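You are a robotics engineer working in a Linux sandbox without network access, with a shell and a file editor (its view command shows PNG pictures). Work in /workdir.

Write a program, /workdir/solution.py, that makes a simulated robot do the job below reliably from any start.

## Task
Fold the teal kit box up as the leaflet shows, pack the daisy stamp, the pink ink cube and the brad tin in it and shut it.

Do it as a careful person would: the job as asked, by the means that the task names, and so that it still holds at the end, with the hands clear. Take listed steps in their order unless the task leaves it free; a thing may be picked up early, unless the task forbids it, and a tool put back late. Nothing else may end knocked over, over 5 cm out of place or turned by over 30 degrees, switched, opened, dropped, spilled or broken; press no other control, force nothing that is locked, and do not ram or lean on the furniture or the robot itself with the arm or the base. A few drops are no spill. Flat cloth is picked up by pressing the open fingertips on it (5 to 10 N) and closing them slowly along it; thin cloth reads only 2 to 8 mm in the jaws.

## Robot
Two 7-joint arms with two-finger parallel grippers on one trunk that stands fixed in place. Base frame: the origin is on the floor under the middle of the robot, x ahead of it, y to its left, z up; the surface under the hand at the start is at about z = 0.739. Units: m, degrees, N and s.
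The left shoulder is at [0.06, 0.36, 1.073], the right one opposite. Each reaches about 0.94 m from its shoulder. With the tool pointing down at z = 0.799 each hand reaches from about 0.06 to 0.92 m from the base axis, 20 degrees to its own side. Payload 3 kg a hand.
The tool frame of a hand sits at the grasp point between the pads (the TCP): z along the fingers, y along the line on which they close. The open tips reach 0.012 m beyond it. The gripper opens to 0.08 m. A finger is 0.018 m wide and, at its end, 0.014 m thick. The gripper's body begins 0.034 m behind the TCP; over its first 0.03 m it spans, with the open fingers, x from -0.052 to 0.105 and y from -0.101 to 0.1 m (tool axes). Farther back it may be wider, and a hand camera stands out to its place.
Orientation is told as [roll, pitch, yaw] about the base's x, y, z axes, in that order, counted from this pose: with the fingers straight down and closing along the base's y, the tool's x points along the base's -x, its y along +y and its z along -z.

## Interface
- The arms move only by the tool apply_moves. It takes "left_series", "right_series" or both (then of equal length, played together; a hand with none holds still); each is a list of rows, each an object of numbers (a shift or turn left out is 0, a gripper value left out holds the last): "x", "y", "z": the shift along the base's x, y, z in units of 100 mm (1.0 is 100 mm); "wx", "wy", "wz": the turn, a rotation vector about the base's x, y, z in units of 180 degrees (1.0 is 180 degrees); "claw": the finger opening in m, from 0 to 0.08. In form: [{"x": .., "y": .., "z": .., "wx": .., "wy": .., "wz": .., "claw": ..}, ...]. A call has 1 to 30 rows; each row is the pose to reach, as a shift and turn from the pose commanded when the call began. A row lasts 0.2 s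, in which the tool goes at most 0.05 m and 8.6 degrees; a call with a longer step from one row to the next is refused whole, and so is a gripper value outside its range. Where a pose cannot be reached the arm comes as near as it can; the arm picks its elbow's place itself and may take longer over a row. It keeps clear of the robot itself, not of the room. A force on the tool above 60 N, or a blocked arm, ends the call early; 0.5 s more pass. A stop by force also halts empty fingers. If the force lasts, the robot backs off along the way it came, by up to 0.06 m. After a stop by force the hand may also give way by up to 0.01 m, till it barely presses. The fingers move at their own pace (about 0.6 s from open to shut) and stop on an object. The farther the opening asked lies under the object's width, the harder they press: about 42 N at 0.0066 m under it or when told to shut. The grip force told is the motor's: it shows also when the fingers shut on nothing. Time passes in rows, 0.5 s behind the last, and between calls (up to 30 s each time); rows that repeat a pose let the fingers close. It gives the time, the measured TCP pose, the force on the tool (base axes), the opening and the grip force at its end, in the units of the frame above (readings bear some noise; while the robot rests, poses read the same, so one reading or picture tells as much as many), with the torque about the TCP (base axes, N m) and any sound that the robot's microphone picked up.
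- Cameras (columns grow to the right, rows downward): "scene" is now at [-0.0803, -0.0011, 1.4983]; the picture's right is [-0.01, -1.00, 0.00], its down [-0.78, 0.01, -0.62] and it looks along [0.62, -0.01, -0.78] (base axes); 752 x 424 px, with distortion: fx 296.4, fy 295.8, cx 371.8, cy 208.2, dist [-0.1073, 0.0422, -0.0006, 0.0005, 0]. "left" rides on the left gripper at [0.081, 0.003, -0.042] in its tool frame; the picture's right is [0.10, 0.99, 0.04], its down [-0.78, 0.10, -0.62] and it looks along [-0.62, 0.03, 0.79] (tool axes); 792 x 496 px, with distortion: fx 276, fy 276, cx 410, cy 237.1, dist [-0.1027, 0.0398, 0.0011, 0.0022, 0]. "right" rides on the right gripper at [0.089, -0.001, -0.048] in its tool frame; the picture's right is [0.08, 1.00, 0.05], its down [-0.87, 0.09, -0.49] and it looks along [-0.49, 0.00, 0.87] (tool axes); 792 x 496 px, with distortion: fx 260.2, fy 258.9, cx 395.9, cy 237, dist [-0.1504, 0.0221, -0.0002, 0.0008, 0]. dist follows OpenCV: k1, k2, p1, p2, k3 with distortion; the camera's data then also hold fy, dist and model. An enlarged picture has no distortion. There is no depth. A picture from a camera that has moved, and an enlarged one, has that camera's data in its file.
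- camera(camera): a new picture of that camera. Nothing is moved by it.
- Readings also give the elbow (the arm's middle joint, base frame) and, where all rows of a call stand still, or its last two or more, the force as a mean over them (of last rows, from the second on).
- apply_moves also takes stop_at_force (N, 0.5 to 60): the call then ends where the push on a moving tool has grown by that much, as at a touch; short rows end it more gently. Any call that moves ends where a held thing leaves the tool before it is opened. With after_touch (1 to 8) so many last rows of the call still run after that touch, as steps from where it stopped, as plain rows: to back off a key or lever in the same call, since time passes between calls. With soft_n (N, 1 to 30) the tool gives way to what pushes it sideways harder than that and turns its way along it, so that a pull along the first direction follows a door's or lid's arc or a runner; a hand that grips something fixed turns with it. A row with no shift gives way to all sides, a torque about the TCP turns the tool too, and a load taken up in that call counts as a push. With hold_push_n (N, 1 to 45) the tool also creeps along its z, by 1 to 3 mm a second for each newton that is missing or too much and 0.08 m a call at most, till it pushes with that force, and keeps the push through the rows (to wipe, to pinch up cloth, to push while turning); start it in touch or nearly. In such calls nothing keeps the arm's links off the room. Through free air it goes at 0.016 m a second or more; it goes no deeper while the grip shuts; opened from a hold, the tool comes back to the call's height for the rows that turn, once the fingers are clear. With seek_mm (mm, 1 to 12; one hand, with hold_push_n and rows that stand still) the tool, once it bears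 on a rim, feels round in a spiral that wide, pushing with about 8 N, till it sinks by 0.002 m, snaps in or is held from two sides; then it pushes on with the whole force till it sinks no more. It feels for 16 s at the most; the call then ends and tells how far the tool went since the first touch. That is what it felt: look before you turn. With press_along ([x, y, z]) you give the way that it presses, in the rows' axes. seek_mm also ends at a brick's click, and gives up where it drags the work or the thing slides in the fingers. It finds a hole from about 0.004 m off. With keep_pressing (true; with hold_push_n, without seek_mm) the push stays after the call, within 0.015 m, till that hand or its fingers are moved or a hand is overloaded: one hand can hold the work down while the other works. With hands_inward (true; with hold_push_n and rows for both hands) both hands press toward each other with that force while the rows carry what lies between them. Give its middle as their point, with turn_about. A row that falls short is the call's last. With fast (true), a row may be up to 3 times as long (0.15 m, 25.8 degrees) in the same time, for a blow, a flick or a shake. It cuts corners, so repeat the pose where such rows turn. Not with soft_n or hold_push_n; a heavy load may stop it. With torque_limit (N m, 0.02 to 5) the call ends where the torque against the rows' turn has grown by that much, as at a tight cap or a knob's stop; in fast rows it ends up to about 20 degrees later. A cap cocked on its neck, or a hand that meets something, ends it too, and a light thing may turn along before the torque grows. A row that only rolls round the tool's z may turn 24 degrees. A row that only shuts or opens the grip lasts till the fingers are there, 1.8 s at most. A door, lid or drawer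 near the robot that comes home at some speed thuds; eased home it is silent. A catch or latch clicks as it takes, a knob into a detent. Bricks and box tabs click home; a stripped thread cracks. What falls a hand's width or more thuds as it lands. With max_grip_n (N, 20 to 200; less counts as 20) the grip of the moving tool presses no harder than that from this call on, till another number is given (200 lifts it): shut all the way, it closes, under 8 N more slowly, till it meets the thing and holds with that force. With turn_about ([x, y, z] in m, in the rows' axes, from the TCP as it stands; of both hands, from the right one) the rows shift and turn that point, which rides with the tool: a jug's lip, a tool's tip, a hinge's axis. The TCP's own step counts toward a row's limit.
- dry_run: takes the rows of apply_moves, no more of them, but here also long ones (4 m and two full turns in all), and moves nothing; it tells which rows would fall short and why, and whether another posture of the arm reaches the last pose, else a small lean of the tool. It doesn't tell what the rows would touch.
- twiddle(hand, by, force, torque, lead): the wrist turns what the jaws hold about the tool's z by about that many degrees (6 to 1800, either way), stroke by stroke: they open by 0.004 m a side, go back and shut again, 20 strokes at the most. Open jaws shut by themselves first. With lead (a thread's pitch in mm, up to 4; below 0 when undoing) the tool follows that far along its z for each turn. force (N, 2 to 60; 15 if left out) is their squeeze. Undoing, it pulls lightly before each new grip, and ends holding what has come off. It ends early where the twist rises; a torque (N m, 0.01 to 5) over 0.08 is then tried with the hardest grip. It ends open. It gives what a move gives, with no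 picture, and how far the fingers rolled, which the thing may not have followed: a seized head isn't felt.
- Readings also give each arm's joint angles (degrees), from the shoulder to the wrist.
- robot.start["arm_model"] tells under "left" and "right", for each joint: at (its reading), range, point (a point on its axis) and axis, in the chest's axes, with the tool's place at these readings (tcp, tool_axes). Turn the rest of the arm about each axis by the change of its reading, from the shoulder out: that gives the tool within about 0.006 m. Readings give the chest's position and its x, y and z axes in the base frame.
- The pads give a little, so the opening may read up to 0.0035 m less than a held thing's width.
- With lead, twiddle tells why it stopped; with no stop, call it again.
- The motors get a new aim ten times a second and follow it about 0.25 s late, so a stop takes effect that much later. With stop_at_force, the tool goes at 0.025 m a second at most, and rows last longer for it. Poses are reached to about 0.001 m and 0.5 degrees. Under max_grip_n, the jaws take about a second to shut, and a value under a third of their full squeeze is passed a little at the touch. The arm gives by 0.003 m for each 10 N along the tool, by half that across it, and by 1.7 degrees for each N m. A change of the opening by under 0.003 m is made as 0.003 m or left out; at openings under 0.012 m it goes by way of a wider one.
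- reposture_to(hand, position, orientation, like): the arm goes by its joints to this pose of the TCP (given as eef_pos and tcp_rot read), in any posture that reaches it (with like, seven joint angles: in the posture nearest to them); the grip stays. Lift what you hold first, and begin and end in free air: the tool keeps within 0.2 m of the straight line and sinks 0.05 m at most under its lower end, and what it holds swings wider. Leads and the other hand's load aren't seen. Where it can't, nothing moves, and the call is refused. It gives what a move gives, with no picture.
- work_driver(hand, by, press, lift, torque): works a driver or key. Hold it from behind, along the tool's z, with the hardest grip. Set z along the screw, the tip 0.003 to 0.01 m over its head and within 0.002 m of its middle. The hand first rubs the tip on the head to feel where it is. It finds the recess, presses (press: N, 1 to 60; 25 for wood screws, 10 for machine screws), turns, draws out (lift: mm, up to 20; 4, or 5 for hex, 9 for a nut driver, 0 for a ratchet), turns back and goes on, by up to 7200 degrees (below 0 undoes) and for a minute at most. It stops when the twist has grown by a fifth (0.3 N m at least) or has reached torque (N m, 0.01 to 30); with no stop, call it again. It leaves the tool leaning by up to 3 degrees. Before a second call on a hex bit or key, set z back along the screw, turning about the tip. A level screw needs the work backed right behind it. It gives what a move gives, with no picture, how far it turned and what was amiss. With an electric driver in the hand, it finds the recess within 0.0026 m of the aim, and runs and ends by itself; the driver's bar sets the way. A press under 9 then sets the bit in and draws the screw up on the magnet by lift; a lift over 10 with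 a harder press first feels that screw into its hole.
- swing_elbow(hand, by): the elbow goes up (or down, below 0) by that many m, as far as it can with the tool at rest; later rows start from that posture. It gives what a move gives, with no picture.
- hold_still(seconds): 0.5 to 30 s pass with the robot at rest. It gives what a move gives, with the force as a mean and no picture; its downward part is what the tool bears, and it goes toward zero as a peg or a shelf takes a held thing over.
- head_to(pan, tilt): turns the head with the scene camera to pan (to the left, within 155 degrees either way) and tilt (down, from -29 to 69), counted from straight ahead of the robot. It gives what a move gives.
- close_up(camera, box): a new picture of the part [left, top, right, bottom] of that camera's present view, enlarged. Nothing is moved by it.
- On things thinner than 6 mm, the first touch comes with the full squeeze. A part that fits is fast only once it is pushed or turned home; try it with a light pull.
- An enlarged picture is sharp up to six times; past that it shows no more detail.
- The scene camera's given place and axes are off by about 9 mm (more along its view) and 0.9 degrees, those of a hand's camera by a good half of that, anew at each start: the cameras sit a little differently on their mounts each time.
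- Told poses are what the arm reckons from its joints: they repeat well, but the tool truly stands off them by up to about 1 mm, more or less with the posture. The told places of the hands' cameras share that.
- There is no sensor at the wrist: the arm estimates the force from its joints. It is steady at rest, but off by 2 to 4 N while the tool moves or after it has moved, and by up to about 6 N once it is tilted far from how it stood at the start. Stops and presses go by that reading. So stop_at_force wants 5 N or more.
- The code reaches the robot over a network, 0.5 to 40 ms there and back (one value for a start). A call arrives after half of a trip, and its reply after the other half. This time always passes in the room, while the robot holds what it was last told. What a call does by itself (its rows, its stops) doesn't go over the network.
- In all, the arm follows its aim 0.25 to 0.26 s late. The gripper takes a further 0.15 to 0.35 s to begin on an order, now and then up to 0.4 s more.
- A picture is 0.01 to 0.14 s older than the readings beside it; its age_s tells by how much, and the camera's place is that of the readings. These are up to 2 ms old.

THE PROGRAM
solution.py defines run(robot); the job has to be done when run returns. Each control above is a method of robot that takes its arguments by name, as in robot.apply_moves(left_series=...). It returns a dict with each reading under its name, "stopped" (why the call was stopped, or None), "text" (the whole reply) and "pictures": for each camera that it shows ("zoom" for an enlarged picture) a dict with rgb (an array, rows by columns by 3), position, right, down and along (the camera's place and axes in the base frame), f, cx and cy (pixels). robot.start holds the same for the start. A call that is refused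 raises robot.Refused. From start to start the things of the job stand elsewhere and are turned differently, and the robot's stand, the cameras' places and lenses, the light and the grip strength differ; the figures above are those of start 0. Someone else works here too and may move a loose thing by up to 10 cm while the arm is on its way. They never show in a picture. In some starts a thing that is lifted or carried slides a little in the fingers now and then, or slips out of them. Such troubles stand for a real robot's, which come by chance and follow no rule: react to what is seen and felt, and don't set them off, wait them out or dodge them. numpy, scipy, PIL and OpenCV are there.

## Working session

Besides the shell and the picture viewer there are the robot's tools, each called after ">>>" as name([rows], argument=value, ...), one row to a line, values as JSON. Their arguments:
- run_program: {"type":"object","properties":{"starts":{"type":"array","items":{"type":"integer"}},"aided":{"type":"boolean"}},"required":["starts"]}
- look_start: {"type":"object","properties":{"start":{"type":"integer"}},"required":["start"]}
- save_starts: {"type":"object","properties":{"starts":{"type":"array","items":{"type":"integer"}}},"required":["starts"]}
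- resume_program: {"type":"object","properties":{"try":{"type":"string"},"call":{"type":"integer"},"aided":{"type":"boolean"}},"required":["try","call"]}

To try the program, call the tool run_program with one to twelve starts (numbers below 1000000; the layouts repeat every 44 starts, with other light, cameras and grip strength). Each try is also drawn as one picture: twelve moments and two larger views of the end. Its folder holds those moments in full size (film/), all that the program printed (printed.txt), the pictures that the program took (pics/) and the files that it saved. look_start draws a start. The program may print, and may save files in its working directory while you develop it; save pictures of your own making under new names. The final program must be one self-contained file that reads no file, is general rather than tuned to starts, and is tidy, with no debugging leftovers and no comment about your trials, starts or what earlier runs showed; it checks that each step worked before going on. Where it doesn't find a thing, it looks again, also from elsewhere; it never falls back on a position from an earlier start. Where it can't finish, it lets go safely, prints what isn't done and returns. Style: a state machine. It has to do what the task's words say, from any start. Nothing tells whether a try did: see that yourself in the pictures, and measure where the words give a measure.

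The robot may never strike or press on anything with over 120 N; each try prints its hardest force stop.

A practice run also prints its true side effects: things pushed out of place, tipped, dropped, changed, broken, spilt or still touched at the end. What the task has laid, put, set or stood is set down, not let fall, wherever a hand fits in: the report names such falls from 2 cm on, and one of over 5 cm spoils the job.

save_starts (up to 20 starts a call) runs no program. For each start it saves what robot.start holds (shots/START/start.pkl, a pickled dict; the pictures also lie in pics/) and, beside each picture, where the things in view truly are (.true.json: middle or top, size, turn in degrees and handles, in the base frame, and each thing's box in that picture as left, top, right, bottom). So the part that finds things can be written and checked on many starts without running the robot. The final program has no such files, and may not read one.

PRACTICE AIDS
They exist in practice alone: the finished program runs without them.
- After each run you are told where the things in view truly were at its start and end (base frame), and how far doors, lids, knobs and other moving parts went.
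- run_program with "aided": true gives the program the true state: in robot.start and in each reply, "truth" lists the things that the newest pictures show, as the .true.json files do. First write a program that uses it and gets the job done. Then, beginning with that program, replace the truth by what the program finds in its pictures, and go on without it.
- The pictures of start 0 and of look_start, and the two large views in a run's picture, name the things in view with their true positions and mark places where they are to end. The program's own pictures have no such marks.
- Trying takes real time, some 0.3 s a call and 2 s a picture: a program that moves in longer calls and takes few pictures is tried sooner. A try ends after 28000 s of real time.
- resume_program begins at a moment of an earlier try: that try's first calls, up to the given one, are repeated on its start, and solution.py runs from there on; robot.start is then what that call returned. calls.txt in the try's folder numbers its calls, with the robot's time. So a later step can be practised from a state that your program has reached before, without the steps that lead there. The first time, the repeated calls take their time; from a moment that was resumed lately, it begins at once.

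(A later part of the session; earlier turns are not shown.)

```bash
cd /workdir && cat src/a_base.py src/b_card.py src/c_arms.py
```

```text
"""Folds the teal kit box, packs the stamp, the ink cube and the tin in it and shuts it.

Lengths are in mm, angles in degrees. A pose is a pair (position, rotation matrix). The box frame lies on
the table under the middle of the box's floor, with y toward the lid and z up.
"""
import itertools
from collections import Counter, namedtuple
from functools import partial

import cv2
import numpy as np
from scipy.optimize import least_squares
from scipy.spatial.distance import cdist
from scipy.spatial.transform import Rotation

SIDE = {"left": -1, "right": 1}
HAND = {-1: "left", 1: "right"}
UP = np.array([0.0, 0.0, 1.0])


class Setback(Exception):
    """A step did not go as planned; it may be tried again."""


# ---------------------------------------------------------------------------------------------- geometry

def sind(angle):
    return np.sin(np.radians(angle))


def cosd(angle):
    return np.cos(np.radians(angle))


def wrap(angle):
    return (angle + 180) % 360 - 180


def bearing(vector):
    return np.degrees(np.arctan2(vector[1], vector[0]))


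def length(vectors):
    return np.linalg.norm(vectors, axis=-1)


def unit(vectors):
    return vectors / np.maximum(length(vectors), 1e-9)[..., None]


def dot(a, b):
    return (a * b).sum(-1)


def turn(vector):
    return Rotation.from_rotvec(np.radians(vector)).as_matrix()


def turn_vector(matrix):
    return np.degrees(Rotation.from_matrix(matrix).as_rotvec())


def rx(angle):
    return turn([angle, 0, 0])


def ry(angle):
    return turn([0, angle, 0])


def rz(angle):
    return turn([0, 0, angle])


def heading(angle):
    return np.array([cosd(angle), sind(angle), 0.0])


def flat(points):
    """Spots on the table as complex numbers."""
    return np.asarray(points)[..., :2] @ [1, 1j]


def inside_by(spots, borders):
    """How far the spots lie inside all the borders, each given by its outward bearing and its distance."""
    return np.min([far - (spots * np.exp(-1j * np.radians(way))).real for way, far in borders], 0)


def around(corners, spacing):
    """Points along a closed polygon."""
    corners = np.asarray(corners, float)
    return np.concatenate([np.linspace(a, b, int(length(b - a) / spacing) + 1, endpoint=False)
                           for a, b in zip(corners, np.roll(corners, -1, 0))])


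def mirrored(half):
    return half + [(-x, y) for x, y in half[::-1]]


# ---------------------------------------------------------------------------------------------- the card

Panel = namedtuple("Panel", "parent hinge axis outline cut")
HALF_CARD = 1.5
BACK_HINGE = np.array([0, 71.6, HALF_CARD])
WALL, LID = 48.9, 133.0
FRONT_Y, RIM = -68.3, 52.0


def cutting_pattern():
    """The panels as the blank lies flat; cut lists the edges that show the brown core of the card."""
    panels = {
        "floor": Panel(None, None, None, mirrored([(86.5, -71.6), (86.5, 71.6)]), ()),
        "front": Panel("floor", (0, -71.6), (-1, 0), mirrored([(86.4, -120.7), (86.4, -71.6)]), ()),
        "top": Panel("front", (0, -120.7), (-1, 0), mirrored([(84.4, -127.4), (84.4, -120.7)]), ()),
        "inner": Panel("top", (0, -127.4), (-1, 0), mirrored([(81.8, -175), (84.2, -127.4)]), ()),
        "back": Panel("floor", (0, 71.6), (1, 0), mirrored([(86.4, 71.6), (86.4, 120.5)]), ()),
        "lid": Panel("back", (0, 120.5), (1, 0), mirrored([(82, 120.5), (82, 253.5)]), ()),
        "flap": Panel("lid", (0, 253.5), (1, 0), mirrored([(76.8, 253.5), (64.5, 293.3)]), (1,)),
    }
    wing = [(81.8, 127), (95.5, 132.2), (106, 142.7), (122.2, 171), (122.2, 229.8), (81.8, 247)]
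    ear = [(89.8, 68.2), (133.2, 68.2), (133.2, 105), (122.4, 124.6), (89.8, 124.6)]
    side = [(86.5, -68.2), (135.5, -68.2), (135.5, 68.2), (86.5, 68.2)]
    tab = [(30, -175), (33.3, -178), (63.5, -178), (67, -175)]
    for hand, s in SIDE.items():
        panels[f"{hand} side"] = Panel("floor", (s * 86.5, 0), (0, -s), np.multiply(side, (s, 1)), (1,))
        panels[f"{hand} wing"] = Panel("lid", (s * 81.8, 0), (0, -s), np.multiply(wing, (s, 1)), (3,))
        panels[f"{hand} tab"] = Panel("inner", (0, -175), (-1, 0), np.multiply(tab, (s, 1)), ())
        for end, e in (("front", -1), ("back", 1)):
            panels[f"{hand} {end} ear"] = Panel(f"{hand} side", (0, e * 68.2), (e, 0), np.multiply(ear, (s, e)), (1,))
    return {name: panel._replace(outline=np.c_[panel.outline, np.zeros(len(panel.outline))])
            for name, panel in panels.items()}


PANELS = cutting_pattern()
FRONT_EARS, BACK_EARS = ("left front ear", "right front ear"), ("left back ear", "right back ear")
REAR = ("back", "lid")


def flat_blank(x, y, z, yaw):
    """A state of the box: its place, whether the tray is tipped back onto the lid, and each crease's angle."""
    return {"x": x, "y": y, "z": z, "yaw": yaw, "tipped": False, **dict.fromkeys(PANELS, 0.0)}


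def box_frame(box):
    return np.array([box["x"], box["y"], box["z"]]), rz(box["yaw"])


def compose(outer, inner):
    return outer[0] + outer[1] @ inner[0], outer[1] @ inner[1]


def pivot(point, matrix):
    """The motion that turns by the matrix about the point."""
    return point - matrix @ point, matrix


def panel_frames(box):
    floor = compose(box_frame(box), pivot(BACK_HINGE, rx(-box["back"] * box["tipped"])))
    frames = {"floor": compose(floor, (HALF_CARD * UP, np.eye(3)))}
    hinged = [(name, panel) for name, panel in PANELS.items() if panel.parent]
    bends = turn([np.append(panel.axis, 0) * box[name] for name, panel in hinged])
    for (name, panel), bend in zip(hinged, bends):
        frames[name] = compose(frames[panel.parent], pivot(np.append(panel.hinge, 0), bend))
    return frames


def panel_corners(box):
    return [PANELS[name].outline @ axes.T + origin for name, (origin, axes) in panel_frames(box).items()]


def edge_normals(outline):
    normals = unit(np.cross(np.roll(outline, -1, 0) - outline, UP))
    return normals * np.sign(dot(normals, outline - outline.mean(0)))[:, None]


def first_hit(frames, eye, rays):
    """How far each unit ray from the eye goes before it meets a face of the card."""
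    nearest = np.full(len(rays), np.inf)
    for name, (origin, axes) in frames.items():
        outline = PANELS[name].outline
        normals = edge_normals(outline)
        start, ways = (eye - origin) @ axes, rays @ axes
        for face in (-HALF_CARD, HALF_CARD):
            far = (face - start[2]) / (ways[:, 2] + 1e-12)
            inside = ((start + ways * far[:, None]) @ normals.T <= dot(normals, outline)).all(1)
            nearest = np.where(inside & (far > 0), np.minimum(nearest, far), nearest)
    return nearest


# ---------------------------------------------------------------------------------------------- the arms

FINGER, TIP = 14.0, 12.0
TOOL_AT_ZERO = np.diag([-1.0, 1.0, -1.0])
GIVE_PER_NEWTON = 0.33
NEAREST_WALL = 270, 690  # The arms stay inside this border until the table's end has been seen.


def tool(camera, lean=0.0):
    """Fingers down, the hand's camera toward the given bearing; a positive lean tips the hand toward it."""
    return rz(camera) @ ry(lean) @ np.diag([1.0, -1.0, -1.0])


def put(point, axes, on_tool=(0, 0, TIP)):
    """The pose that puts a point of the tool, by default the middle of the tips, at the given point."""
    return np.asarray(point, float) - axes @ np.asarray(on_tool, float), axes


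def put_corner(point, axes, toward):
    """The same for the centre of that rounded corner of the tips, 4 mm in radius, which leads the given way."""
    return put(point, axes, (4.75 * np.sign(axes[:, 0] @ toward), 0, TIP - 4))


def put_back(point, axes, toward, gap=0.0):
    """The same for the outer edge of that fingertip which leads the given way."""
    return put(point, axes, (0, (gap / 2 + FINGER) * np.sign(axes[:, 1] @ toward), TIP))


def shifted(pose, shift):
    return pose[0] + shift, pose[1]


def between(a, b, share):
    return a[0] + (b[0] - a[0]) * share, turn(turn_vector(b[1] @ a[1].T) * share) @ a[1]


def signed_angle(a, b, axis):
    return np.degrees(np.arctan2(dot(np.cross(a, b), axis), dot(a, b)))


class Arms:
    """Moves the hands along poses in the base frame and keeps the latest readings."""

    def __init__(self, robot):
        self.robot = robot
        self.reading = robot.start
        self.clicks = 0
        self.aim = {hand: self.pose(hand) for hand in SIDE}
        self.unsure, self.pushing = set(), {}
        self.wall, self.swing = NEAREST_WALL, 30
        model, chest = robot.start["arm_model"], np.array(robot.start["chest position"])
        self.shoulder = {hand: 1000 * (chest + model[hand]["point"][0]) for hand in SIDE}
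        self.limits = {hand: np.array(model[hand]["range"]) for hand in SIDE}

    def call(self, control, **arguments):
        try:
            reply = getattr(self.robot, control)(**arguments)
        except self.robot.Refused as refusal:
            raise Setback(f"{control} was refused: {refusal}") from refusal
        if "left_eef_pos" in reply:
            self.reading = reply
        self.clicks += sum(line.count("click") for line in reply["text"].splitlines() if "heard" in line)
        if "other arm" in reply["text"]:
            self.swing = min(self.swing + 12, 54)
        if "blocked" in (reply["stopped"] or ""):
            self.wall = self.wall[0], max(self.wall[1] - 30, NEAREST_WALL[1] - 60)
        return reply

    def pose(self, hand):
        axes = Rotation.from_euler("xyz", self.reading[f"{hand}_tcp_rot"], degrees=True).as_matrix()
        return 1000 * np.array(self.reading[f"{hand}_eef_pos"]), axes @ TOOL_AT_ZERO

    def force(self, hand):
        return np.array(self.reading[f"{hand}_ft_force"])

    def gap(self, hand):
        return 1000 * self.reading[f"{hand}_finger_gap"]

    def wait(self, seconds):
        """Rests; a hand that has had to give way meanwhile takes up its push again."""
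        if self.call("hold_still", seconds=seconds)["stopped"]:
            self.restart(SIDE)
            for hand, force in list(self.pushing.items()):
                self.press(hand, force, rows=5)

    def restart(self, hands):
        for hand in hands:
            self.aim[hand] = self.pose(hand)
            self.unsure.add(hand)

    def play(self, series, **options):
        """One call of rows. Returns why it ended early, if it did; the aims then restart from the readings."""
        reply = self.call("apply_moves", **{f"{hand}_series": rows for hand, rows in series.items()}, **options)
        self.pushing = {hand: force for hand, force in self.pushing.items() if hand not in series}
        why = reply["stopped"] or ("a pose was out of reach" if "short by" in reply["text"] else None)
        if why:
            self.restart(SIDE if reply["stopped"] else series)
        return why

    def rows(self, paths, step, swing):
        """Cuts the paths into equally many rows of at most step mm and swing degrees."""
        count = max(map(len, paths.values()), default=0)
        paths = {hand: [self.aim[hand], *path, *path[-1:] * (count - len(path))] for hand, path in paths.items()}
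        rows = {hand: [] for hand in paths}
        for i in range(count):
            legs = [path[i:i + 2] for path in paths.values()]
            parts = max(max(length(b[0] - a[0]) / step, length(turn_vector(b[1] @ a[1].T)) / swing) for a, b in legs)
            for hand, (a, b) in zip(paths, legs):
                rows[hand] += [between(a, b, share) for share in np.linspace(0, 1, int(parts) + 2)[1:]]
        return rows

    def row(self, hand, pose, gap):
        place, axes = self.aim[hand]
        values = np.r_[(pose[0] - place) / 100, turn_vector(pose[1] @ axes.T) / 180]
        row = dict(zip(("x", "y", "z", "wx", "wy", "wz"), values.tolist()))
        return row if gap is None else {**row, "claw": gap / 1000}

    def move(self, paths, gaps=None, step=40, swing=8, guard=None):
        """Follows the paths. With a guard in newtons it tells whether a touch ended them; other stops raise."""
        paths = {hand: path if isinstance(path, list) else [path] for hand, path in paths.items()}
        for hand in self.unsure & set(paths):
            if length(self.force(hand)) < 6:
                self.aim[hand] = self.pose(hand)
                self.unsure.discard(hand)
        rows = self.rows(paths, step, swing)
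        options = {"stop_at_force": guard} if guard else {}
        while any(rows.values()):
            why = self.play({hand: [self.row(hand, pose, (gaps or {}).get(hand)) for pose in poses[:30]]
                             for hand, poses in rows.items()}, **options)
            done = 30
            if why is None:
                self.aim.update({hand: poses[:30][-1] for hand, poses in rows.items()})
            elif "left the tool" in why:
                hand = max(rows, key=lambda h: length(rows[h][:30][-1][0] - rows[h][0][0]))
                done = int(np.argmin([length(pose[0] - self.aim[hand][0]) for pose in rows[hand][:30]]))
            elif guard and "reach" not in why:
                return True
            else:
                raise Setback(why)
            rows = {hand: poses[done:] for hand, poses in rows.items()}
            if why:
                rows = self.rows(rows, step, swing)
        return False

    def lower(self, hand, pose):
        """Sinks slowly to the pose, or until it is stopped twice at one height. Returns how far it stays above."""
        for _ in range(6):
            before = self.pose(hand)[0][2]
            if not self.move({hand: pose}, step=2.5, guard=11) or self.pose(hand)[0][2] > before - 2:
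                break
        return self.pose(hand)[0][2] - pose[0][2]

    def grip(self, hand, gap, force=200):
        for _ in range(2):
            if not self.play({hand: [{"claw": gap / 1000}] * 2}, max_grip_n=force):
                break

    def press(self, hand, force, gap=None, rows=3, keep=True):
        """Lets the hand sink until it bears down with the force."""
        row = {} if gap is None else {"claw": gap / 1000}
        why = self.play({hand: [row] * rows}, hold_push_n=force, keep_pressing=keep, press_along=[0, 0, -1])
        if why and "left the tool" not in why:
            raise Setback(why)
        place = np.append(self.aim[hand][0][:2], self.pose(hand)[0][2] - GIVE_PER_NEWTON * force)
        self.aim[hand] = place, self.aim[hand][1]
        self.unsure.add(hand)
        if keep:
            self.pushing[hand] = force

    def postures(self, hand, pose):
        """Joint angles that reach the pose, rated by their room to the limits and by where they put the elbow."""
        s, (low, high), (place, axes) = SIDE[hand], self.limits[hand].T, pose
        roll, down = np.arange(low[6], high[6], 0.25), axes[:, 2]
        offset = np.outer(sind(s * roll), axes[:, 1]) - np.outer(cosd(roll), axes[:, 0])
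        wrist = place - 207 * down - 88 * offset - self.shoulder[hand]
        upper, fore, far = np.hypot(316, 82.5), np.hypot(384, 82.5), length(wrist)
        wrist = unit(wrist)
        with np.errstate(invalid="ignore"):
            at_shoulder = np.arccos((upper**2 + far**2 - fore**2) / (2 * upper * far)) + np.arctan2(82.5, 316)
            at_wrist = np.arccos((fore**2 + far**2 - upper**2) / (2 * fore * far)) + np.arctan2(82.5, 384)
            spread = np.arccos(np.cos(at_wrist) / np.hypot(wrist @ down, dot(wrist, offset)))
        found = []
        for branch, forward in itertools.product((1, -1), (1, -1)):
            bend = np.arctan2(wrist @ down, dot(wrist, offset)) + branch * spread
            forearm = np.cos(bend)[:, None] * offset + np.sin(bend)[:, None] * down
            elbow = unit(np.cross(wrist, forearm))
            arm = np.cos(at_shoulder)[:, None] * wrist + np.sin(at_shoulder)[:, None] * np.cross(wrist, elbow)
            pan, top = bearing(forward * arm.T), self.shoulder[hand] + 316 * arm
            bulges = [top, *(top - 82.5 * np.cross(arm, elbow) + k * elbow for k in (-65, 65))]
            found.append(np.c_[s * pan, forward * np.degrees(np.arccos(np.clip(arm[:, 2], -1, 1))),
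                               s * signed_angle(np.c_[-sind(pan), cosd(pan), 0 * pan], elbow, arm),
                               np.degrees(at_shoulder + at_wrist),
                               s * signed_angle(elbow, np.cross(offset, down), forearm),
                               wrap(17 - np.degrees(bend)) + 73, roll,
                               s * signed_angle(unit(np.cross(UP, wrist)), elbow, wrist) - (far - 580).clip(0) / 8,
                               inside_by(flat(bulges), [self.wall]).min(0) - 60])
        found = np.concatenate(found)
        found = found[np.isfinite(found).all(1)]
        found = found[np.abs(found[:, 4]) < 120]
        if not len(found):
            return np.array([self.reading[f"{hand}_joint angles"]]), np.array([-np.inf])
        joints, swing, off_wall = found[:, :7], found[:, 7], found[:, 8]
        room = np.c_[joints - low, high - joints, joints[:, 3] - 30].min(1)
        awkward = np.abs(swing - self.swing) + (75 - off_wall).clip(0) + 3 * (55 - off_wall).clip(0)
        return joints, np.minimum(room, 20) + 3 * np.minimum(room, 0) - awkward / 3

    def best_posture(self, hand, poses):
        """The merit and the joints of that posture for the first pose which stays best along the others."""
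        choices, merit = self.postures(hand, poses[0])
        joints = choices
        for (a, b), share in itertools.product(zip(poses, poses[1:]), (1 / 3, 2 / 3, 1)):
            options, merits = self.postures(hand, between(a, b, share))
            steps = cdist(joints, options)
            joints = options[steps.argmin(1)]
            merit = np.minimum(merit, merits[steps.argmin(1)] - (steps.min(1) - 60).clip(0))
        return merit.max(), choices[merit.argmax()]

    def take_posture(self, hand, pose, work=()):
        """Goes to the pose by the joints, in a posture that suits the work to come."""
        like = self.best_posture(hand, [pose, *work])[1]
        angles = Rotation.from_matrix(pose[1] @ TOOL_AT_ZERO).as_euler("xyz", degrees=True)
        reply = self.call("reposture_to", hand=hand, position=(pose[0] / 1000).tolist(),
                          orientation=angles.tolist(), like=like.tolist())
        self.unsure.discard(hand)
        self.pushing.pop(hand, None)
        self.aim[hand] = self.pose(hand) if reply["stopped"] else pose
        if reply["stopped"]:
            raise Setback(reply["stopped"])
```

```bash
cd /workdir && cat src/d_vision.py src/e_room.py src/f_goods.py
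```

```text
# ---------------------------------------------------------------------------------------------- seeing the card

Matches = namedtuple("Matches", "view panels points pixels normals sought")
PLACE = ("x", "y", "yaw")
SHRINK = 2


def sample(image, pixels):
    pixels = np.clip(pixels, -1e4, 1e4).astype(np.float32)
    return cv2.remap(image, pixels[..., 0], pixels[..., 1], cv2.INTER_LINEAR, borderMode=cv2.BORDER_REPLICATE)


def tealness(rgb):
    return (rgb[..., 1] - rgb[..., 0]) / (rgb[..., 1] + rgb[..., 0] + 4)


def is_teal(rgb):
    return (tealness(rgb) > 0.165) & (rgb[..., 2] > rgb[..., 0]) & (rgb[..., 1] > 12)


def blobs(mask):
    """The connected parts of a mask, largest first."""
    count, labels, stats, _ = cv2.connectedComponentsWithStats(mask.astype(np.uint8))
    return [labels == i for i in sorted(range(1, count), key=lambda i: -stats[i, cv2.CC_STAT_AREA])[:30]]


class View:
    """A picture freed of distortion. mount is the error of its camera's told pose: a shift and a turn."""

    def __init__(self, camera, picture, mount):
        self.camera = camera
        self.focus = np.array([picture["f"], picture.get("fy", picture["f"])])
        self.centre = np.array([picture["cx"], picture["cy"]])
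        self.told = 1000 * np.array(picture["position"]), np.array([picture[k] for k in ("right", "down", "along")]).T
        self.rgb = np.asarray(picture["rgb"], np.float32)
        self.size = np.array(self.rgb.shape[1::-1])
        if picture.get("dist") is not None:
            lens = np.array([[self.focus[0], 0, self.centre[0]], [0, self.focus[1], self.centre[1]], [0, 0, 1]])
            self.rgb = cv2.undistort(self.rgb, lens, np.asarray(picture["dist"], float))
        self.rgb = cv2.GaussianBlur(self.rgb, (0, 0), 0.6)
        self.card = self.card_mask()
        self.areas = np.bincount(self.card.ravel())
        self.remount(mount)

    def remount(self, mount):
        self.eye, self.axes = compose(self.told, (mount[:3], turn(mount[3:])))

    def card_mask(self):
        """The larger teal patches, numbered and with their holes filled."""
        teal = is_teal(self.rgb[::SHRINK, ::SHRINK]).astype(np.uint8)
        parts = blobs(cv2.morphologyEx(cv2.medianBlur(teal, 3), cv2.MORPH_CLOSE, np.ones((4, 4), np.uint8)))
        mask = np.zeros_like(teal)
        for number, part in enumerate(parts, 1):
            if part.sum() > 0.15 * parts[0].sum():
                rims, _ = cv2.findContours(part.astype(np.uint8), cv2.RETR_EXTERNAL, cv2.CHAIN_APPROX_SIMPLE)
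                cv2.drawContours(mask, rims, -1, number, -1, offset=(-1, -1))
        return mask

    def project(self, points):
        local = (np.asarray(points, float) - self.eye) @ self.axes
        return self.centre + self.focus * local[..., :2] / np.maximum(local[..., 2:], 5)

    def rays(self, pixels):
        return unit(np.c_[(pixels - self.centre) / self.focus, np.ones(len(pixels))] @ self.axes.T)

    def on_plane(self, pixels, height):
        rays = self.rays(pixels)
        return self.eye + rays * ((height - self.eye[2]) / np.minimum(rays[:, 2], -1e-3))[:, None]

    def shows(self, pixels, border=0):
        return ((pixels >= border) & (pixels < self.size - border)).all(-1)

    def overlap(self, corners):
        drawn = np.zeros_like(self.card)
        for panel in corners:
            cv2.fillConvexPoly(drawn, np.round(self.project(panel) * (8 / SHRINK)).astype(np.int32), 1, shift=3)
        covered = np.bincount(self.card[drawn > 0], minlength=len(self.areas))
        return covered[1:].sum() / max(covered[0] + self.areas[1:] @ (covered[1:] > 0), 1)


def overlap(views, box):
    """How well the box's silhouette covers the teal patches that it touches in the views, from 0 to 1."""
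    corners = panel_corners(box)
    return np.mean([view.overlap(corners) for view in views])


def apart(a, b):
    return length([a["x"] - b["x"], a["y"] - b["y"], wrap(a["yaw"] - b["yaw"])])


def best_of(views, box, changes):
    """The box with that change which fits best; one that is hardly better than none is not made."""
    return {**box, **max([{}, *changes], key=lambda change: overlap(views, {**box, **change}) - 3e-4 * bool(change))}


def fit_silhouette(views, box, free=PLACE, steps=(16, 8, 4, 2)):
    for step in steps:
        for _ in range(10):
            before = box
            for key in free:
                size = step * (0.4 if key == "yaw" else 1)
                box = best_of(views, box, [{key: box[key] + size}, {key: box[key] - size}])
            if box == before:
                break
    return box


def search_box(view, box):
    """Finds the box anywhere in a view, however it is turned."""
    if not view.card.any():
        return box
    middle = np.concatenate(panel_corners({**box, "x": 0, "y": 0, "yaw": 0})).mean(0)
    seen = view.on_plane(np.argwhere(view.card)[:, ::-1] * SHRINK, middle[2]).mean(0)
    guesses = [{**box, **dict(zip("xy", seen - rz(yaw) @ middle)), "yaw": yaw} for yaw in range(-180, 180, 30)]
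    guesses = sorted((fit_silhouette([view], guess, steps=(16, 8)) for guess in guesses),
                     key=lambda guess: -overlap([view], guess))
    return max((fit_silhouette([view], guess, steps=(4, 2)) for guess in guesses[:5]),
               key=lambda guess: overlap([view], guess))


def expected_edges(view, frames):
    """Points of the card where the view should go from teal to something else, with the outward way there."""
    names, local, world, along, rear, cut = [], [], [], [], [], []
    for name, (origin, axes) in frames.items():
        panel = PANELS[name]
        face = HALF_CARD * np.sign((view.eye - origin) @ axes[:, 2]) * UP
        for i, (a, b) in enumerate(zip(panel.outline, np.roll(panel.outline, -1, 0))):
            points = np.linspace(a, b, int(length(b - a) / 4) + 1)[1:-1] + face
            names += [name] * len(points)
            cut += [i in panel.cut] * len(points)
            local.append(points)
            world.append(points @ axes.T + origin)
            along.append(np.tile(axes @ unit(b - a), (len(points), 1)))
            rear.append(np.tile(np.r_[axes @ face * -2, axes @ edge_normals(panel.outline)[i]], (len(points), 1)))
    local, world, along, rear = map(np.concatenate, (local, world, along, rear))
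    pixels = view.project(world)
    normals = unit((view.project(world + along) - pixels) @ [[0, 1], [-1, 0]])
    normals *= np.sign(dot(normals, view.project(world + rear[:, 3:]) - pixels))[:, None]
    core = dot(normals, view.project(world + rear[:, :3]) - pixels)
    at, inside, outside = (first_hit(frames, view.eye, view.rays(pixels + normals * np.reshape(way, (-1, 1))))
                           for way in (0, -3, np.maximum(core, 0) + 3))
    keep = (at > length(world - view.eye) - 2) & np.isfinite(inside) & view.shows(pixels, 12)
    keep &= np.isinf(outside) | (np.array(cut) & (core > 1.5))
    keep &= (world - view.eye) @ view.axes[:, 2] > 30
    return np.array(names)[keep], local[keep], pixels[keep], normals[keep]


def match_edges(view, box, span):
    """Looks up to span pixels to both sides of each expected edge for the place where the teal ends."""
    names, points, pixels, normals = expected_edges(view, panel_frames(box))
    if not len(points):
        return Matches(view, names, points, pixels, normals, names)
    ways = np.arange(-span - 3, span + 3.1, 0.5)
    across = pixels[:, None] + normals[:, None] * ways[:, None]
    beside = normals[:, None] @ [[0, 1], [-1, 0]]
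    colours = np.mean([sample(view.rgb, across + k * beside) for k in (-1, 0, 1)], 0)
    teal, excess = tealness(colours), colours[..., 1] - colours[..., 0]
    before, after = teal[:, 1:-11], np.minimum(teal[:, 8:-4], teal[:, 10:-2])
    drop = (teal[:, 4:-8] - teal[:, 8:-4]) * ((before > 0.17) & (after < 0.45 * before))
    pick = np.argmax(drop * np.exp(-0.5 * (ways[6:-6] / span) ** 2), 1)
    rows, window = np.arange(len(pick))[:, None], pick[:, None] + np.arange(3, 11)
    slope = np.maximum(excess[rows, window] - excess[rows, window + 1], 0) ** 2 + 1e-9
    way = dot(slope, ways[window] + 0.25) / slope.sum(1)
    found = drop.max(1) > 0.06
    return Matches(view, names[found], points[found], (pixels + normals * way[:, None])[found], normals[found], names)


def edge_misses(matches, frames):
    world = np.empty_like(matches.points)
    for name, (origin, axes) in frames.items():
        mine = matches.panels == name
        world[mine] = matches.points[mine] @ axes.T + origin
    return dot(matches.view.project(world) - matches.pixels, matches.normals)


def fit_edges(views, box, free=PLACE, mounts=None, spans=(9, 5, 3), slack=1.0):
    """Refines the free values of the box on its edges; given mounts, it refines these too, in place."""
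    cameras = list(mounts or ())
    prior = np.r_[[box[key] for key in free], np.zeros(6 * len(cameras))]
    leeway = slack * np.array([1.5 if key == "yaw" else 4 for key in free] + [4, 4, 4, 0.4, 0.4, 0.4] * len(cameras))
    values = np.concatenate([prior[:len(free)], *(mounts[camera] for camera in cameras)])

    def adopt(trial):
        for camera, mount in zip(cameras, trial[len(free):].reshape(-1, 6)):
            mounts[camera] = mount.copy()
        for view in views:
            if view.camera in cameras:
                view.remount(mounts[view.camera])
        return {**box, **dict(zip(free, trial.tolist()))}

    def misses(trial, matches, scale):
        frames = panel_frames(adopt(trial))
        miss = np.concatenate([edge_misses(m, frames) for m in matches])
        return np.r_[np.sign(miss) * scale * np.sqrt(np.log1p((miss / scale) ** 2)), (trial - prior) / leeway]

    for span in spans:
        matches = [match_edges(view, adopt(values), span) for view in views]
        values = least_squares(misses, values, x_scale=leeway, max_nfev=8, args=(matches, span / 4)).x
    return adopt(values)


def edge_support(views, box):
    """The share of the expected edges that the views show close to where they should be."""
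    frames = panel_frames(box)
    matches = [match_edges(view, box, 4) for view in views]
    near = sum((np.abs(edge_misses(m, frames)) < 2.5).sum() for m in matches)
    return near / max(sum(len(m.sought) for m in matches), 30)


def ear_match(views, box, name):
    """How plainly the brown top edge of an ear shows as a line between the teal to both sides of it."""
    origin, axes = panel_frames(box)[name]
    outline = PANELS[name].outline
    line = np.linspace(outline[1:3], outline[2:4], 16).reshape(-1, 3)
    lines = (line + np.array([-5, 0, 5])[:, None, None] * UP) @ axes.T + origin
    teal = np.array([tealness(sample(view.rgb, view.project(lines))) for view in views]).clip(0, 0.22)
    return (teal[:, ::2].min(1) - teal[:, 1]).clip(0).mean()


def measure_box(views, box, creases):
    """Fits the box's place and the angles of the creases, which may be far from what was expected."""
    stances = (False, True) if "back" in creases else (box["tipped"],)
    box = best_of(views, box, [fit_silhouette(views, {**box, "tipped": tipped}) for tipped in stances])
    box = best_of(views, box, [dict.fromkeys(creases, angle) for angle in range(0, 91, 15)])
    for name in creases:
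        box = best_of(views, box, [{name: angle} for angle in range(0, 111, 10)])
    box = fit_silhouette(views, box, PLACE + creases, (4, 2))
    box = fit_edges(views, box, PLACE + creases)
    for name in BACK_EARS:
        if name in creases and box[name] > 55:
            box[name] = max(range(50, 111), key=lambda angle: ear_match(views, {**box, name: angle}, name))
    return box


# ---------------------------------------------------------------------------------------------- the table

Site = namedtuple("Site", "yaws wrists support sweep")
BOARD_SIZE, BOARD_HEIGHT = (97, 233), 6.0
FLOOR = PANELS["floor"].outline[:, :2].tolist()
MAP_STEP = 4


def warmth(rgb):
    return (rgb[..., 0] - rgb[..., 2]) / (rgb[..., 0] + rgb[..., 2] + 4)


def placed(points, places):
    """Points of the box frame as they lie on the table for each place (x, y, yaw)."""
    return flat(places)[..., None] + np.exp(1j * np.radians(places[..., 2:])) * flat(points)


def outside_by(spots, corners):
    """How far the spots lie outside a convex polygon."""
    corners = corners[:, :2] @ np.eye(2, 3)
    normals = edge_normals(corners)
    return -inside_by(spots, zip(bearing(normals.T), dot(normals, corners)))


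def slide(start, end, count):
    """Places from start to end along which the middle of the card goes straight."""
    def middle(places):
        return 58 * np.stack([-sind(places[..., 2]), cosd(places[..., 2]), 0 * places[..., 2]], -1)

    way = np.linspace(start + middle(start), end + middle(end), count + 1)[1:]
    return way - middle(way)


class Table:
    """Where the table ends and what stands on it, as the head's camera sees it; chooses places to work at."""

    def __init__(self, view, box):
        self.view, self.centre = view, box_frame(box)[0]
        self.outline = np.concatenate(panel_corners(box)) - self.centre
        self.grid = np.dstack(np.meshgrid(np.arange(100, 1200, MAP_STEP), np.arange(-900, 750, MAP_STEP), box["z"]))
        self.rgb = sample(view.rgb, view.project(self.grid))
        blank = np.ones(self.rgb.shape[:2], np.uint8)
        for corners in panel_corners(box):
            cv2.fillConvexPoly(blank, np.round((corners - self.grid[0, 0])[:, :2] / MAP_STEP).astype(np.int32), 0)
        self.off_blank = MAP_STEP * cv2.distanceTransform(blank, cv2.DIST_L2, 3)
        self.warmth = np.median(warmth(self.rgb)[(self.off_blank > 15) & (self.off_blank < 90)])
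        self.front = self.find_edge(np.arange(156, 205, 1.0), np.arange(-500, 400, 15))
        behind = self.front[1] - self.centre @ heading(self.front[0])
        self.end = self.find_edge([self.front[0] + 90], np.arange(20, 550, 10) - behind)
        self.wall = self.end[0], self.end[1] + 30
        self.leaflet = self.find_leaflet()
        self.board = self.find_board()
        self.things = [self.board]

    def find_edge(self, ways, along):
        """The nearest straight line, seen from the blank in one of the ways, at which the wood ends."""
        distances = np.arange((self.outline @ heading(np.mean(ways))).max() - 80, 850, 3)
        scores = []
        for way in ways:
            line = self.centre + distances[:, None, None] * heading(way) + along[:, None] * heading(way + 90)
            near, far = (sample(self.view.rgb, self.view.project(line + k * heading(way))) + 4 for k in (-7, 5))
            ratio = np.log(near / far)
            change = np.abs(ratio.mean(-1)) + 1.5 * np.ptp(ratio, axis=-1)
            scores.append((change.clip(0, 0.45) ** 2 * (warmth(near) > 0.6 * self.warmth) * ~is_teal(far)).mean(1))
        scores = np.array(scores)
        first = np.argmax(scores.max(0) > 0.6 * scores.max())
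        way, far = np.unravel_index(np.argmax(scores[:, :first + 10]), scores[:, :first + 10].shape)
        return ways[way], distances[far] + self.centre @ heading(ways[way])

    def find_leaflet(self):
        """The leaflet stands a little in front of where its lowest teal drawings seem to lie on the table."""
        spots = flat(self.grid)
        depth = inside_by(spots, [self.front])
        drawn = is_teal(self.rgb) & (self.off_blank > 30) & (depth > 450) & (inside_by(spots, [self.end]) > 0)
        drawn = cv2.erode(drawn.astype(np.uint8), np.ones((5, 5), np.uint8)) > 0
        if not drawn.any():
            raise Setback("the leaflet is not in sight")
        return self.front[0] + 180, depth[drawn].min() - 70 - self.front[1]

    def find_board(self):
        """The corners of the grey board."""
        on_table = inside_by(flat(self.grid), [self.front, self.end, self.leaflet]) > 0
        grey = (warmth(self.rgb) < self.warmth / 2 - 0.04) & on_table & (self.off_blank > 6)
        grey = cv2.morphologyEx(cv2.medianBlur(grey.astype(np.uint8), 3), cv2.MORPH_CLOSE, np.ones((6, 6), np.uint8))
        shapes = [cv2.minAreaRect(self.grid[part][:, :2].astype(np.float32)) for part in blobs(grey)]
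        misfits = [length(np.sort(shape[1]) - BOARD_SIZE) for shape in shapes]
        if min(misfits, default=np.inf) > 90:
            raise Setback("the goods board is not in sight")
        return cv2.boxPoints(shapes[int(np.argmin(misfits))]).astype(float)

    def clearance(self, spots):
        """The room between the spots and the robot, the wall, the leaflet and whatever lies on the table."""
        room = inside_by(spots, [(180, -180), self.wall, self.leaflet])
        return np.min([room, *(outside_by(spots, corners) for corners in self.things)], 0)

    def trouble(self, places, card, support):
        """Grows as the card comes near an obstacle or its points of support come near the table's edge."""
        room = self.clearance(placed(card, places)).min(-1)
        hold = inside_by(placed(support, places), [self.front, self.end]).min(-1)
        return (30 - room).clip(0) ** 2 + (20 - hold).clip(0) ** 2

    def way_to(self, site, box, shoulders):
        """The places that lead the box from where it is to the best one for the work, if moving it is worth while."""
        here = np.array([box["x"], box["y"], wrap(box["yaw"] + 150) - 150])
        yaws = np.arange(site.yaws[0], site.yaws[-1] + 1, 5)
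        places = np.r_[[here], list(itertools.product(range(280, 760, 15), range(-450, 200, 15), yaws))]
        cost = self.trouble(places, np.r_[footprint(box), site.sweep], site.support)
        cost += ((places[:, 2] - site.yaws[1]) / 3) ** 2 + 1e4 * (np.abs(places[:, 2] - yaws.mean()) > np.ptp(yaws) / 2 + 4)
        for hand, wrists in site.wrists.items():
            far = np.abs(placed(wrists, places) - flat(shoulders[hand]))
            cost += ((far.max(1) - 660).clip(0) / 8) ** 2 + (far.max(1) - 750).clip(0) ** 2
            cost += ((360 - far.min(1)).clip(0) / 3) ** 2
        away = length((places - here)[:, :2])
        cost += away / 4 + ((away - 170).clip(0) / 4) ** 2
        cost[0] -= 50
        return self.route(box, places[np.argmin(cost)]) if np.argmin(cost) else places[:1]

    def route(self, box, goal):
        """Places that lead the box to the goal, by way of a roomy spot to turn at where it needs one."""
        here, card = np.array([box["x"], box["y"], goal[2] + wrap(box["yaw"] - goal[2])]), footprint(box)
        spots = np.array(list(itertools.product(range(320, 720, 20), range(-480, 120, 20), [0])))
        turns = [spots + np.append(-58 * heading(yaw + 90)[:2], yaw) for yaw in (here[2], goal[2])]
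        stops = np.stack(np.broadcast_arrays(here, *turns, goal))
        stops = np.concatenate([np.r_[[here], slide(here, goal, 3)][:, None], stops], 1)
        cost = sum(self.trouble(slide(a, b, 9), card, FLOOR).mean(0) * length(b - a) / 100 + length(b - a) / 4
                   for a, b in zip(stops, stops[1:]))
        stops = stops[:, np.argmin(cost)]
        legs = [slide(a, b, int(length((b - a) * [1, 1, 3]) / 14) + 1) for a, b in zip(stops, stops[1:])]
        return np.concatenate([stops[:1], *legs])


def footprint(box):
    """Points all over what the card covers, in the box frame."""
    panels = panel_corners({**box, "x": 0, "y": 0, "yaw": 0})
    points = np.concatenate([around(corners[:, :2], 60) for corners in panels])
    return points[np.unique(np.round(points / 12), axis=0, return_index=True)[1]]


# ---------------------------------------------------------------------------------------------- seeing the goods

Good = namedtuple("Good", "slot shapes turns hue bright dull contrast")
Found = namedtuple("Found", "score place yaw corners")
GOOD_HEIGHT = 19.5


def oblong(long, wide):
    return np.array(mirrored([(long / 2, -wide / 2), (long / 2, wide / 2)])) @ np.eye(2, 3)


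def disc(across):
    return np.array([across / 2 * heading(angle) for angle in range(0, 360, 10)])


# Each good has its slot in the tray and an outline. Its hue is stronger in one ring round its middle than in another.
GOODS = {
    "daisy stamp": Good(-53, [oblong(50 * k, 38 * k) for k in (0.95, 1, 1.05)], 180, (1, 1, -2), (0, 4), (7, 11), 0.5),
    "pink ink cube": Good(-1, [oblong(side, side) for side in range(32, 41, 2)], 90, (1, -2, 1), (10, 19), (30, 34), 0.3),
    "brad tin": Good(52, [disc(across) for across in range(40, 51, 2)], 1, (0, 1, 1), (12, 18), (22, 30), 0.25),
}


def ring_mean(image, radii):
    far = np.hypot(*np.mgrid[-radii[1]:radii[1] + 1, -radii[1]:radii[1] + 1])
    ring = (far >= radii[0]) & (far <= radii[1])
    return cv2.filter2D(image, -1, ring / ring.sum())


def outline_match(edges, corners, foot):
    """How well the edges follow the outline of a top face, and that of the foot where it shows, at each pixel."""
    points = around(corners, 1)
    normals = edge_normals(points)
    shows = normals @ foot > 4
    points, normals = np.r_[points, points[shows] + foot], np.r_[normals, normals[shows]]
    half = int(np.abs(points[:, :2]).max()) + 1
    kernel = np.zeros((2 * half + 1, 2 * half + 1), np.complex64)
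    np.add.at(kernel, tuple(np.round(points[:, 1::-1]).astype(int).T + half), flat(normals) ** 2)
    return (cv2.filter2D(edges.real, -1, kernel.real) + cv2.filter2D(edges.imag, -1, kernel.imag)) / len(points)


def find_good(view, name, near, reach):
    """The likeliest place of a good within reach of a point on the surface under it, with its largest outline."""
    good, span = GOODS[name], np.arange(-reach - 50, reach + 51)
    grid = np.dstack(np.meshgrid(span, span, 0)) + near
    pixels = view.project(grid + GOOD_HEIGHT * UP)
    logs = np.log(cv2.GaussianBlur(sample(view.rgb, pixels), (0, 0), 0.7) + 12)
    edges = ((np.gradient(logs, axis=1) + 1j * np.gradient(logs, axis=0)) ** 2).sum(-1).astype(np.complex64)
    edges *= view.shows(pixels, 3) / (cv2.dilate(np.abs(edges), np.ones((5, 5), np.uint8)) + 0.002)
    hue = logs @ good.hue
    colour = ((ring_mean(hue, good.bright) - ring_mean(hue, good.dull)) / good.contrast).clip(0, 1)
    colour *= view.shows(pixels, 15) & (length(grid - near) <= reach)
    foot = (view.eye - near) * [1, 1, 0] * GOOD_HEIGHT / (view.eye - near)[2]
    found = []
    for shape, yaw in itertools.product(good.shapes, range(0, good.turns, 3)):
        scores = outline_match(edges, shape @ rz(yaw).T, foot) * colour
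        place = grid.reshape(-1, 3)[scores.argmax()]
        found.append(Found(scores.max(), place, yaw, place + good.shapes[-1] @ rz(yaw).T))
    return max(found, key=lambda each: each.score)
```

```bash
cd /workdir && cat src/g_bench.py
```

```text
# ---------------------------------------------------------------------------------------------- the workbench

ROUGH_TABLE_HEIGHT = 739.0
TRAVEL_HEIGHT = 215.0
WHEN_LOCKED = {"top": 86, "inner": 94, "left side": 89, "right side": 89, **dict.fromkeys(FRONT_EARS, 90)}


class Bench:
    """Keeps track of the box and moves the hands about it. Poses are given in the box frame."""

    def __init__(self, robot):
        self.arms = Arms(robot)
        self.mounts = {camera: np.zeros(6) for camera in ("scene", *SIDE)}
        self.box, self.doubted = flat_blank(500, 0, ROUGH_TABLE_HEIGHT, 0), flat_blank(0, 0, 0, 0)
        self.table = self.overview = None
        self.goods, self.packed = {}, set()

    @property
    def locked(self):
        return self.arms.clicks >= 2

    def world(self, pose):
        return compose(box_frame(self.box), pose)

    def local(self, pose):
        origin, axes = box_frame(self.box)
        return (pose[0] - origin) @ axes, axes.T @ pose[1]

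    def go(self, hand, path, gap=None, **options):
        path = path if isinstance(path, list) else [path]
        return self.arms.move({hand: [self.world(pose) for pose in path]}, {hand: gap}, **options)

    def approach(self, hand, pose, gap, work=()):
        """Comes down to the pose from high on the hand's own side, in a posture that suits the work."""
        poses = [self.world(each) for each in (pose, *work)]
        self.arms.take_posture(hand, self.above(hand, poses[0]), [*poses, self.above(hand, poses[-1])])
        self.go(hand, pose, gap)

    def above(self, hand, pose):
        (x, y, z), axes = pose
        return self.roomy(hand, np.array([x, y - 55 * SIDE[hand], max(z, self.box["z"] + TRAVEL_HEIGHT)]), axes)

    def roomy(self, hand, place, axes):
        """The pose in free air, moved away from the wall and from the hand's own shoulder where these are near."""
        place = place + [0, max(170 - inside_by(flat(place), [self.arms.wall]), 0), 0]
        ahead, aside, _ = place - 200 * axes[:, 2] - self.arms.shoulder[hand]
        return place + [max(np.sqrt(max(360**2 - aside**2, 0)) - ahead, 0), 0, 0], axes

    def rise(self, *hands):
        """Lifts the hands straight up and then aside; where an arm runs out of reach up there, it goes by its joints."""
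        paths = {}
        for hand in hands:
            pose = self.arms.pose(hand)
            way = self.box["z"] + TRAVEL_HEIGHT - pose[0][2]
            if way > 10:
                paths[hand] = [shifted(pose, way / 2 * UP), self.above(hand, pose)]
        try:
            self.arms.move(paths)
        except Setback:
            if min(self.arms.pose(hand)[0][2] for hand in paths) < self.box["z"] + 130:
                raise
            for hand, path in paths.items():
                self.arms.take_posture(hand, path[-1])

    def release(self, hand):
        """Sets down what the hand holds, opens it and draws it away."""
        (place, axes), gap = self.arms.pose(hand), self.arms.gap(hand)
        if self.arms.reading[f"{hand}_grip_force"] > 8 and gap > 1:
            if 25 < gap < 56:
                self.arms.lower(hand, (np.append(place[:2], self.box["z"] + 16), axes))
            self.arms.grip(hand, min(gap + 14, 80))
        if place[2] < self.box["z"] + 180:
            self.arms.move({hand: shifted(self.arms.pose(hand), 25 * (UP - axes[:, 2]))}, step=8)

    def let_go(self):
        """Frees both hands. One that pins the card down goes last, unless it is in the other's way."""
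        hands = sorted(SIDE, key=lambda hand: self.arms.force(hand)[2])
        try:
            self.release(hands[0])
            self.release(hands[1])
        except Setback:
            self.release(hands[1])
            self.rise(hands[1])
            self.release(hands[0])
        self.rise(*SIDE)

    def park(self, *hands):
        self.rise(*hands)
        for hand in hands:
            self.arms.take_posture(hand, (np.array([480, -450 * SIDE[hand], self.box["z"] + 280]), tool(-130 * SIDE[hand])))

    def feel(self, hand, pose, leeway=3):
        """How much higher than the pose the hand meets something firm."""
        self.go(hand, shifted(pose, leeway * UP), step=25)
        for depth in range(6 - leeway, 7 + leeway, 3):
            self.go(hand, shifted(pose, -depth * UP), step=1)
            height = self.arms.pose(hand)[0][2] - self.world(pose)[0][2]
            if height + depth > 1.8 and self.arms.force(hand)[2] > 4:
                return height
        raise Setback(f"the {hand} hand felt nothing under it")

    def hold(self, hand, spot, axes, gap, force=28):
        """Pins the card down at the spot; the push stays until the hand moves again."""
        pose = put_corner(np.add(spot, (0, 0, 7)), axes, -UP)
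        self.approach(hand, shifted(pose, 75 * UP), gap, [pose])
        self.go(hand, pose, step=25)
        self.arms.press(hand, force, rows=5)
        if self.arms.pose(hand)[0][2] < self.world(pose)[0][2] - 8:
            raise Setback(f"the {hand} hand missed what it was to hold")

    def view(self, camera):
        return View(camera, self.arms.call("camera", camera=camera)["pictures"][camera], self.mounts[camera])

    def close_up(self, points):
        pixels = self.overview.project(points)
        frame = np.clip([pixels.min(0) - 22, pixels.max(0) + 22], 0, self.overview.size - 1).astype(int)
        reply = self.arms.call("close_up", camera="scene", box=frame.ravel().tolist())
        return View("scene", reply["pictures"]["zoom"], self.mounts["scene"])

    def view_all_round(self, twist=0, height=240):
        """Pictures of the box from the head and from both hands, which stand back on opposite sides of it."""
        corners = np.concatenate(panel_corners(self.box))
        middle = (corners.min(0) + corners.max(0)) / 2
        self.rise(*SIDE)
        aside = {}
        for hand in sorted(SIDE, key=lambda h: SIDE[h] * (middle - self.arms.pose(h)[0])[1]):
            camera = twist - 90 * SIDE[hand]
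            x, y, _ = middle + (height - 20) * heading(camera)
            place = np.array([np.clip(x, 360, 660), y, self.box["z"] + height])
            aside[hand] = self.roomy(hand, place - [0, 110 * SIDE[hand], 0], tool(camera))
            self.arms.take_posture(hand, self.roomy(hand, place, tool(camera)), [aside[hand]])
        self.arms.move(dict(self.arms.aim), dict.fromkeys(SIDE, 80))
        self.arms.wait(0.5)
        views = [self.close_up(corners), self.view("left"), self.view("right")]
        self.arms.move(aside)
        return views

    def survey(self, *creases):
        """Measures where the box is and how far the creases are folded."""
        if self.locked:
            self.box.update(WHEN_LOCKED)
        hidden = FRONT_EARS * int(self.box["front"] > 25) + ("top",) * self.locked
        creases = tuple(name for name in creases if name not in hidden)
        for doubtful in ((), REAR, ("front", *REAR)):
            views = self.view_all_round()
            box = measure_box(views, self.box, tuple(dict.fromkeys(creases + doubtful)))
            if overlap(views, box) > 0.8 and edge_support(views, box) > 0.55:
                self.box = box
                return
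            self.box = search_box(self.view("scene"), box)
        raise Setback("the box is not to be made out")

    def glance(self, hand):
        """Checks from where the hand hovers that the box is still in its place, and follows a small shift.

        A place that was doubted before has since been borne out by a survey.
        """
        self.arms.wait(0.5)
        views = [self.view(hand)]
        box = fit_edges(views, self.box, spans=(14, 7, 4), slack=0.1)
        if edge_support(views, box) > 0.25:
            self.box = box if apart(box, self.box) > 5 else self.box
        elif apart(self.box, self.doubted) > 6:
            self.doubted = dict(self.box)
            raise Setback("the box seems to have been moved")

    def look_round(self):
        """Finds the blank and the table, feels its height and calibrates the cameras on the blank's outline."""
        self.park(*SIDE)
        self.overview = self.view("scene")
        self.box = search_box(self.overview, self.box)
        if overlap([self.overview], self.box) < 0.7:
            self.arms.call("head_to", pan=-10, tilt=50)
            raise Setback("the flat box is not in sight")
        middle = put((0, 0, 2 * HALF_CARD), tool(-120 - self.box["yaw"]))
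        self.approach("right", shifted(middle, 80 * UP), 0)
        self.box["z"] += self.feel("right", middle, leeway=25)
        views = [view for place in ((45, 215), (-45, 215), (0, 260)) for view in self.view_all_round(*place)]
        box = fit_edges(views, fit_silhouette(views, self.box), mounts=self.mounts, spans=(20, 12, 6, 3))
        if min(edge_support([view], box) for view in views) < 0.5:
            raise Setback("the pictures of the flat box do not agree")
        self.box = box
        self.overview.remount(self.mounts["scene"])
        self.table = Table(self.overview, search_box(self.overview, box))

    def way_to(self, site):
        return self.table.way_to(site, {**self.box, "tipped": False}, self.arms.shoulder)

    def slide_blank(self, site):
        """Slides the flat blank to the site under the fingertips of both hands, a part of a turn at a time."""
        for _ in range(6):
            places = self.way_to(site)
            if len(places) == 1:
                return
            places = places[np.abs(places[:, 2] - places[0, 2]) < 60]
            across = -90 - (places[0, 2] + places[-1, 2]) / 2
            grips = {hand: put_corner(100 * s * heading(across) + 2 * UP, tool(across + 90 - 90 * s, 6), -UP)
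                     for hand, s in SIDE.items()}
            for hand, pose in grips.items():
                self.approach(hand, shifted(pose, 70 * UP), 0, [pose, self.moved(pose, places[-1])])
            self.glance("left")
            for height, step in ((9, 25), (0, 2)):
                self.arms.move({hand: self.world(shifted(pose, height * UP)) for hand, pose in grips.items()}, step=step)
            self.steer(grips, places, step=5)
            self.survey()
        raise Setback("the blank would not slide into place")

    def moved(self, pose, place):
        """Where a pose comes to be when the box is taken to the place."""
        return self.local(compose(box_frame({**self.box, **dict(zip(PLACE, place))}), pose))

    def steer(self, grips, places, step=40):
        """Takes the box along the places with the hands that are on it."""
        if len(places) > 1:
            paths = {hand: [self.world(self.moved(pose, place)) for place in places] for hand, pose in grips.items()}
            self.arms.move(paths, step=step)
            self.box.update(zip(PLACE, places[-1]))

    def pinch(self, grasp, work=()):
        """The right hand takes a wall of the box between its fingers."""
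        self.park("left")
        self.approach("right", shifted(grasp, -105 * grasp[1][:, 2]), 40, [grasp, *work])
        self.glance("right")
        self.go("right", grasp, step=15)
        self.arms.grip("right", 0)
        if not 0.8 < self.arms.gap("right") < 14:
            raise Setback("the fingers missed the wall")

    def unpinch(self, grasp):
        self.arms.grip("right", 40)
        self.go("right", shifted(grasp, -60 * grasp[1][:, 2]), step=20)

    def drag_to(self, site):
        """Takes the half-folded box to the site by its right side."""
        places = self.way_to(site)
        if len(places) > 1:
            grasp = compose((np.array([86.5, 0, HALF_CARD]), ry(90 - self.box["right side"])), (34 * UP, tool(90)))
            self.pinch(grasp, [self.moved(grasp, places[-1])])
            self.steer({"right": grasp}, places)
            self.unpinch(grasp)
            self.survey()
```

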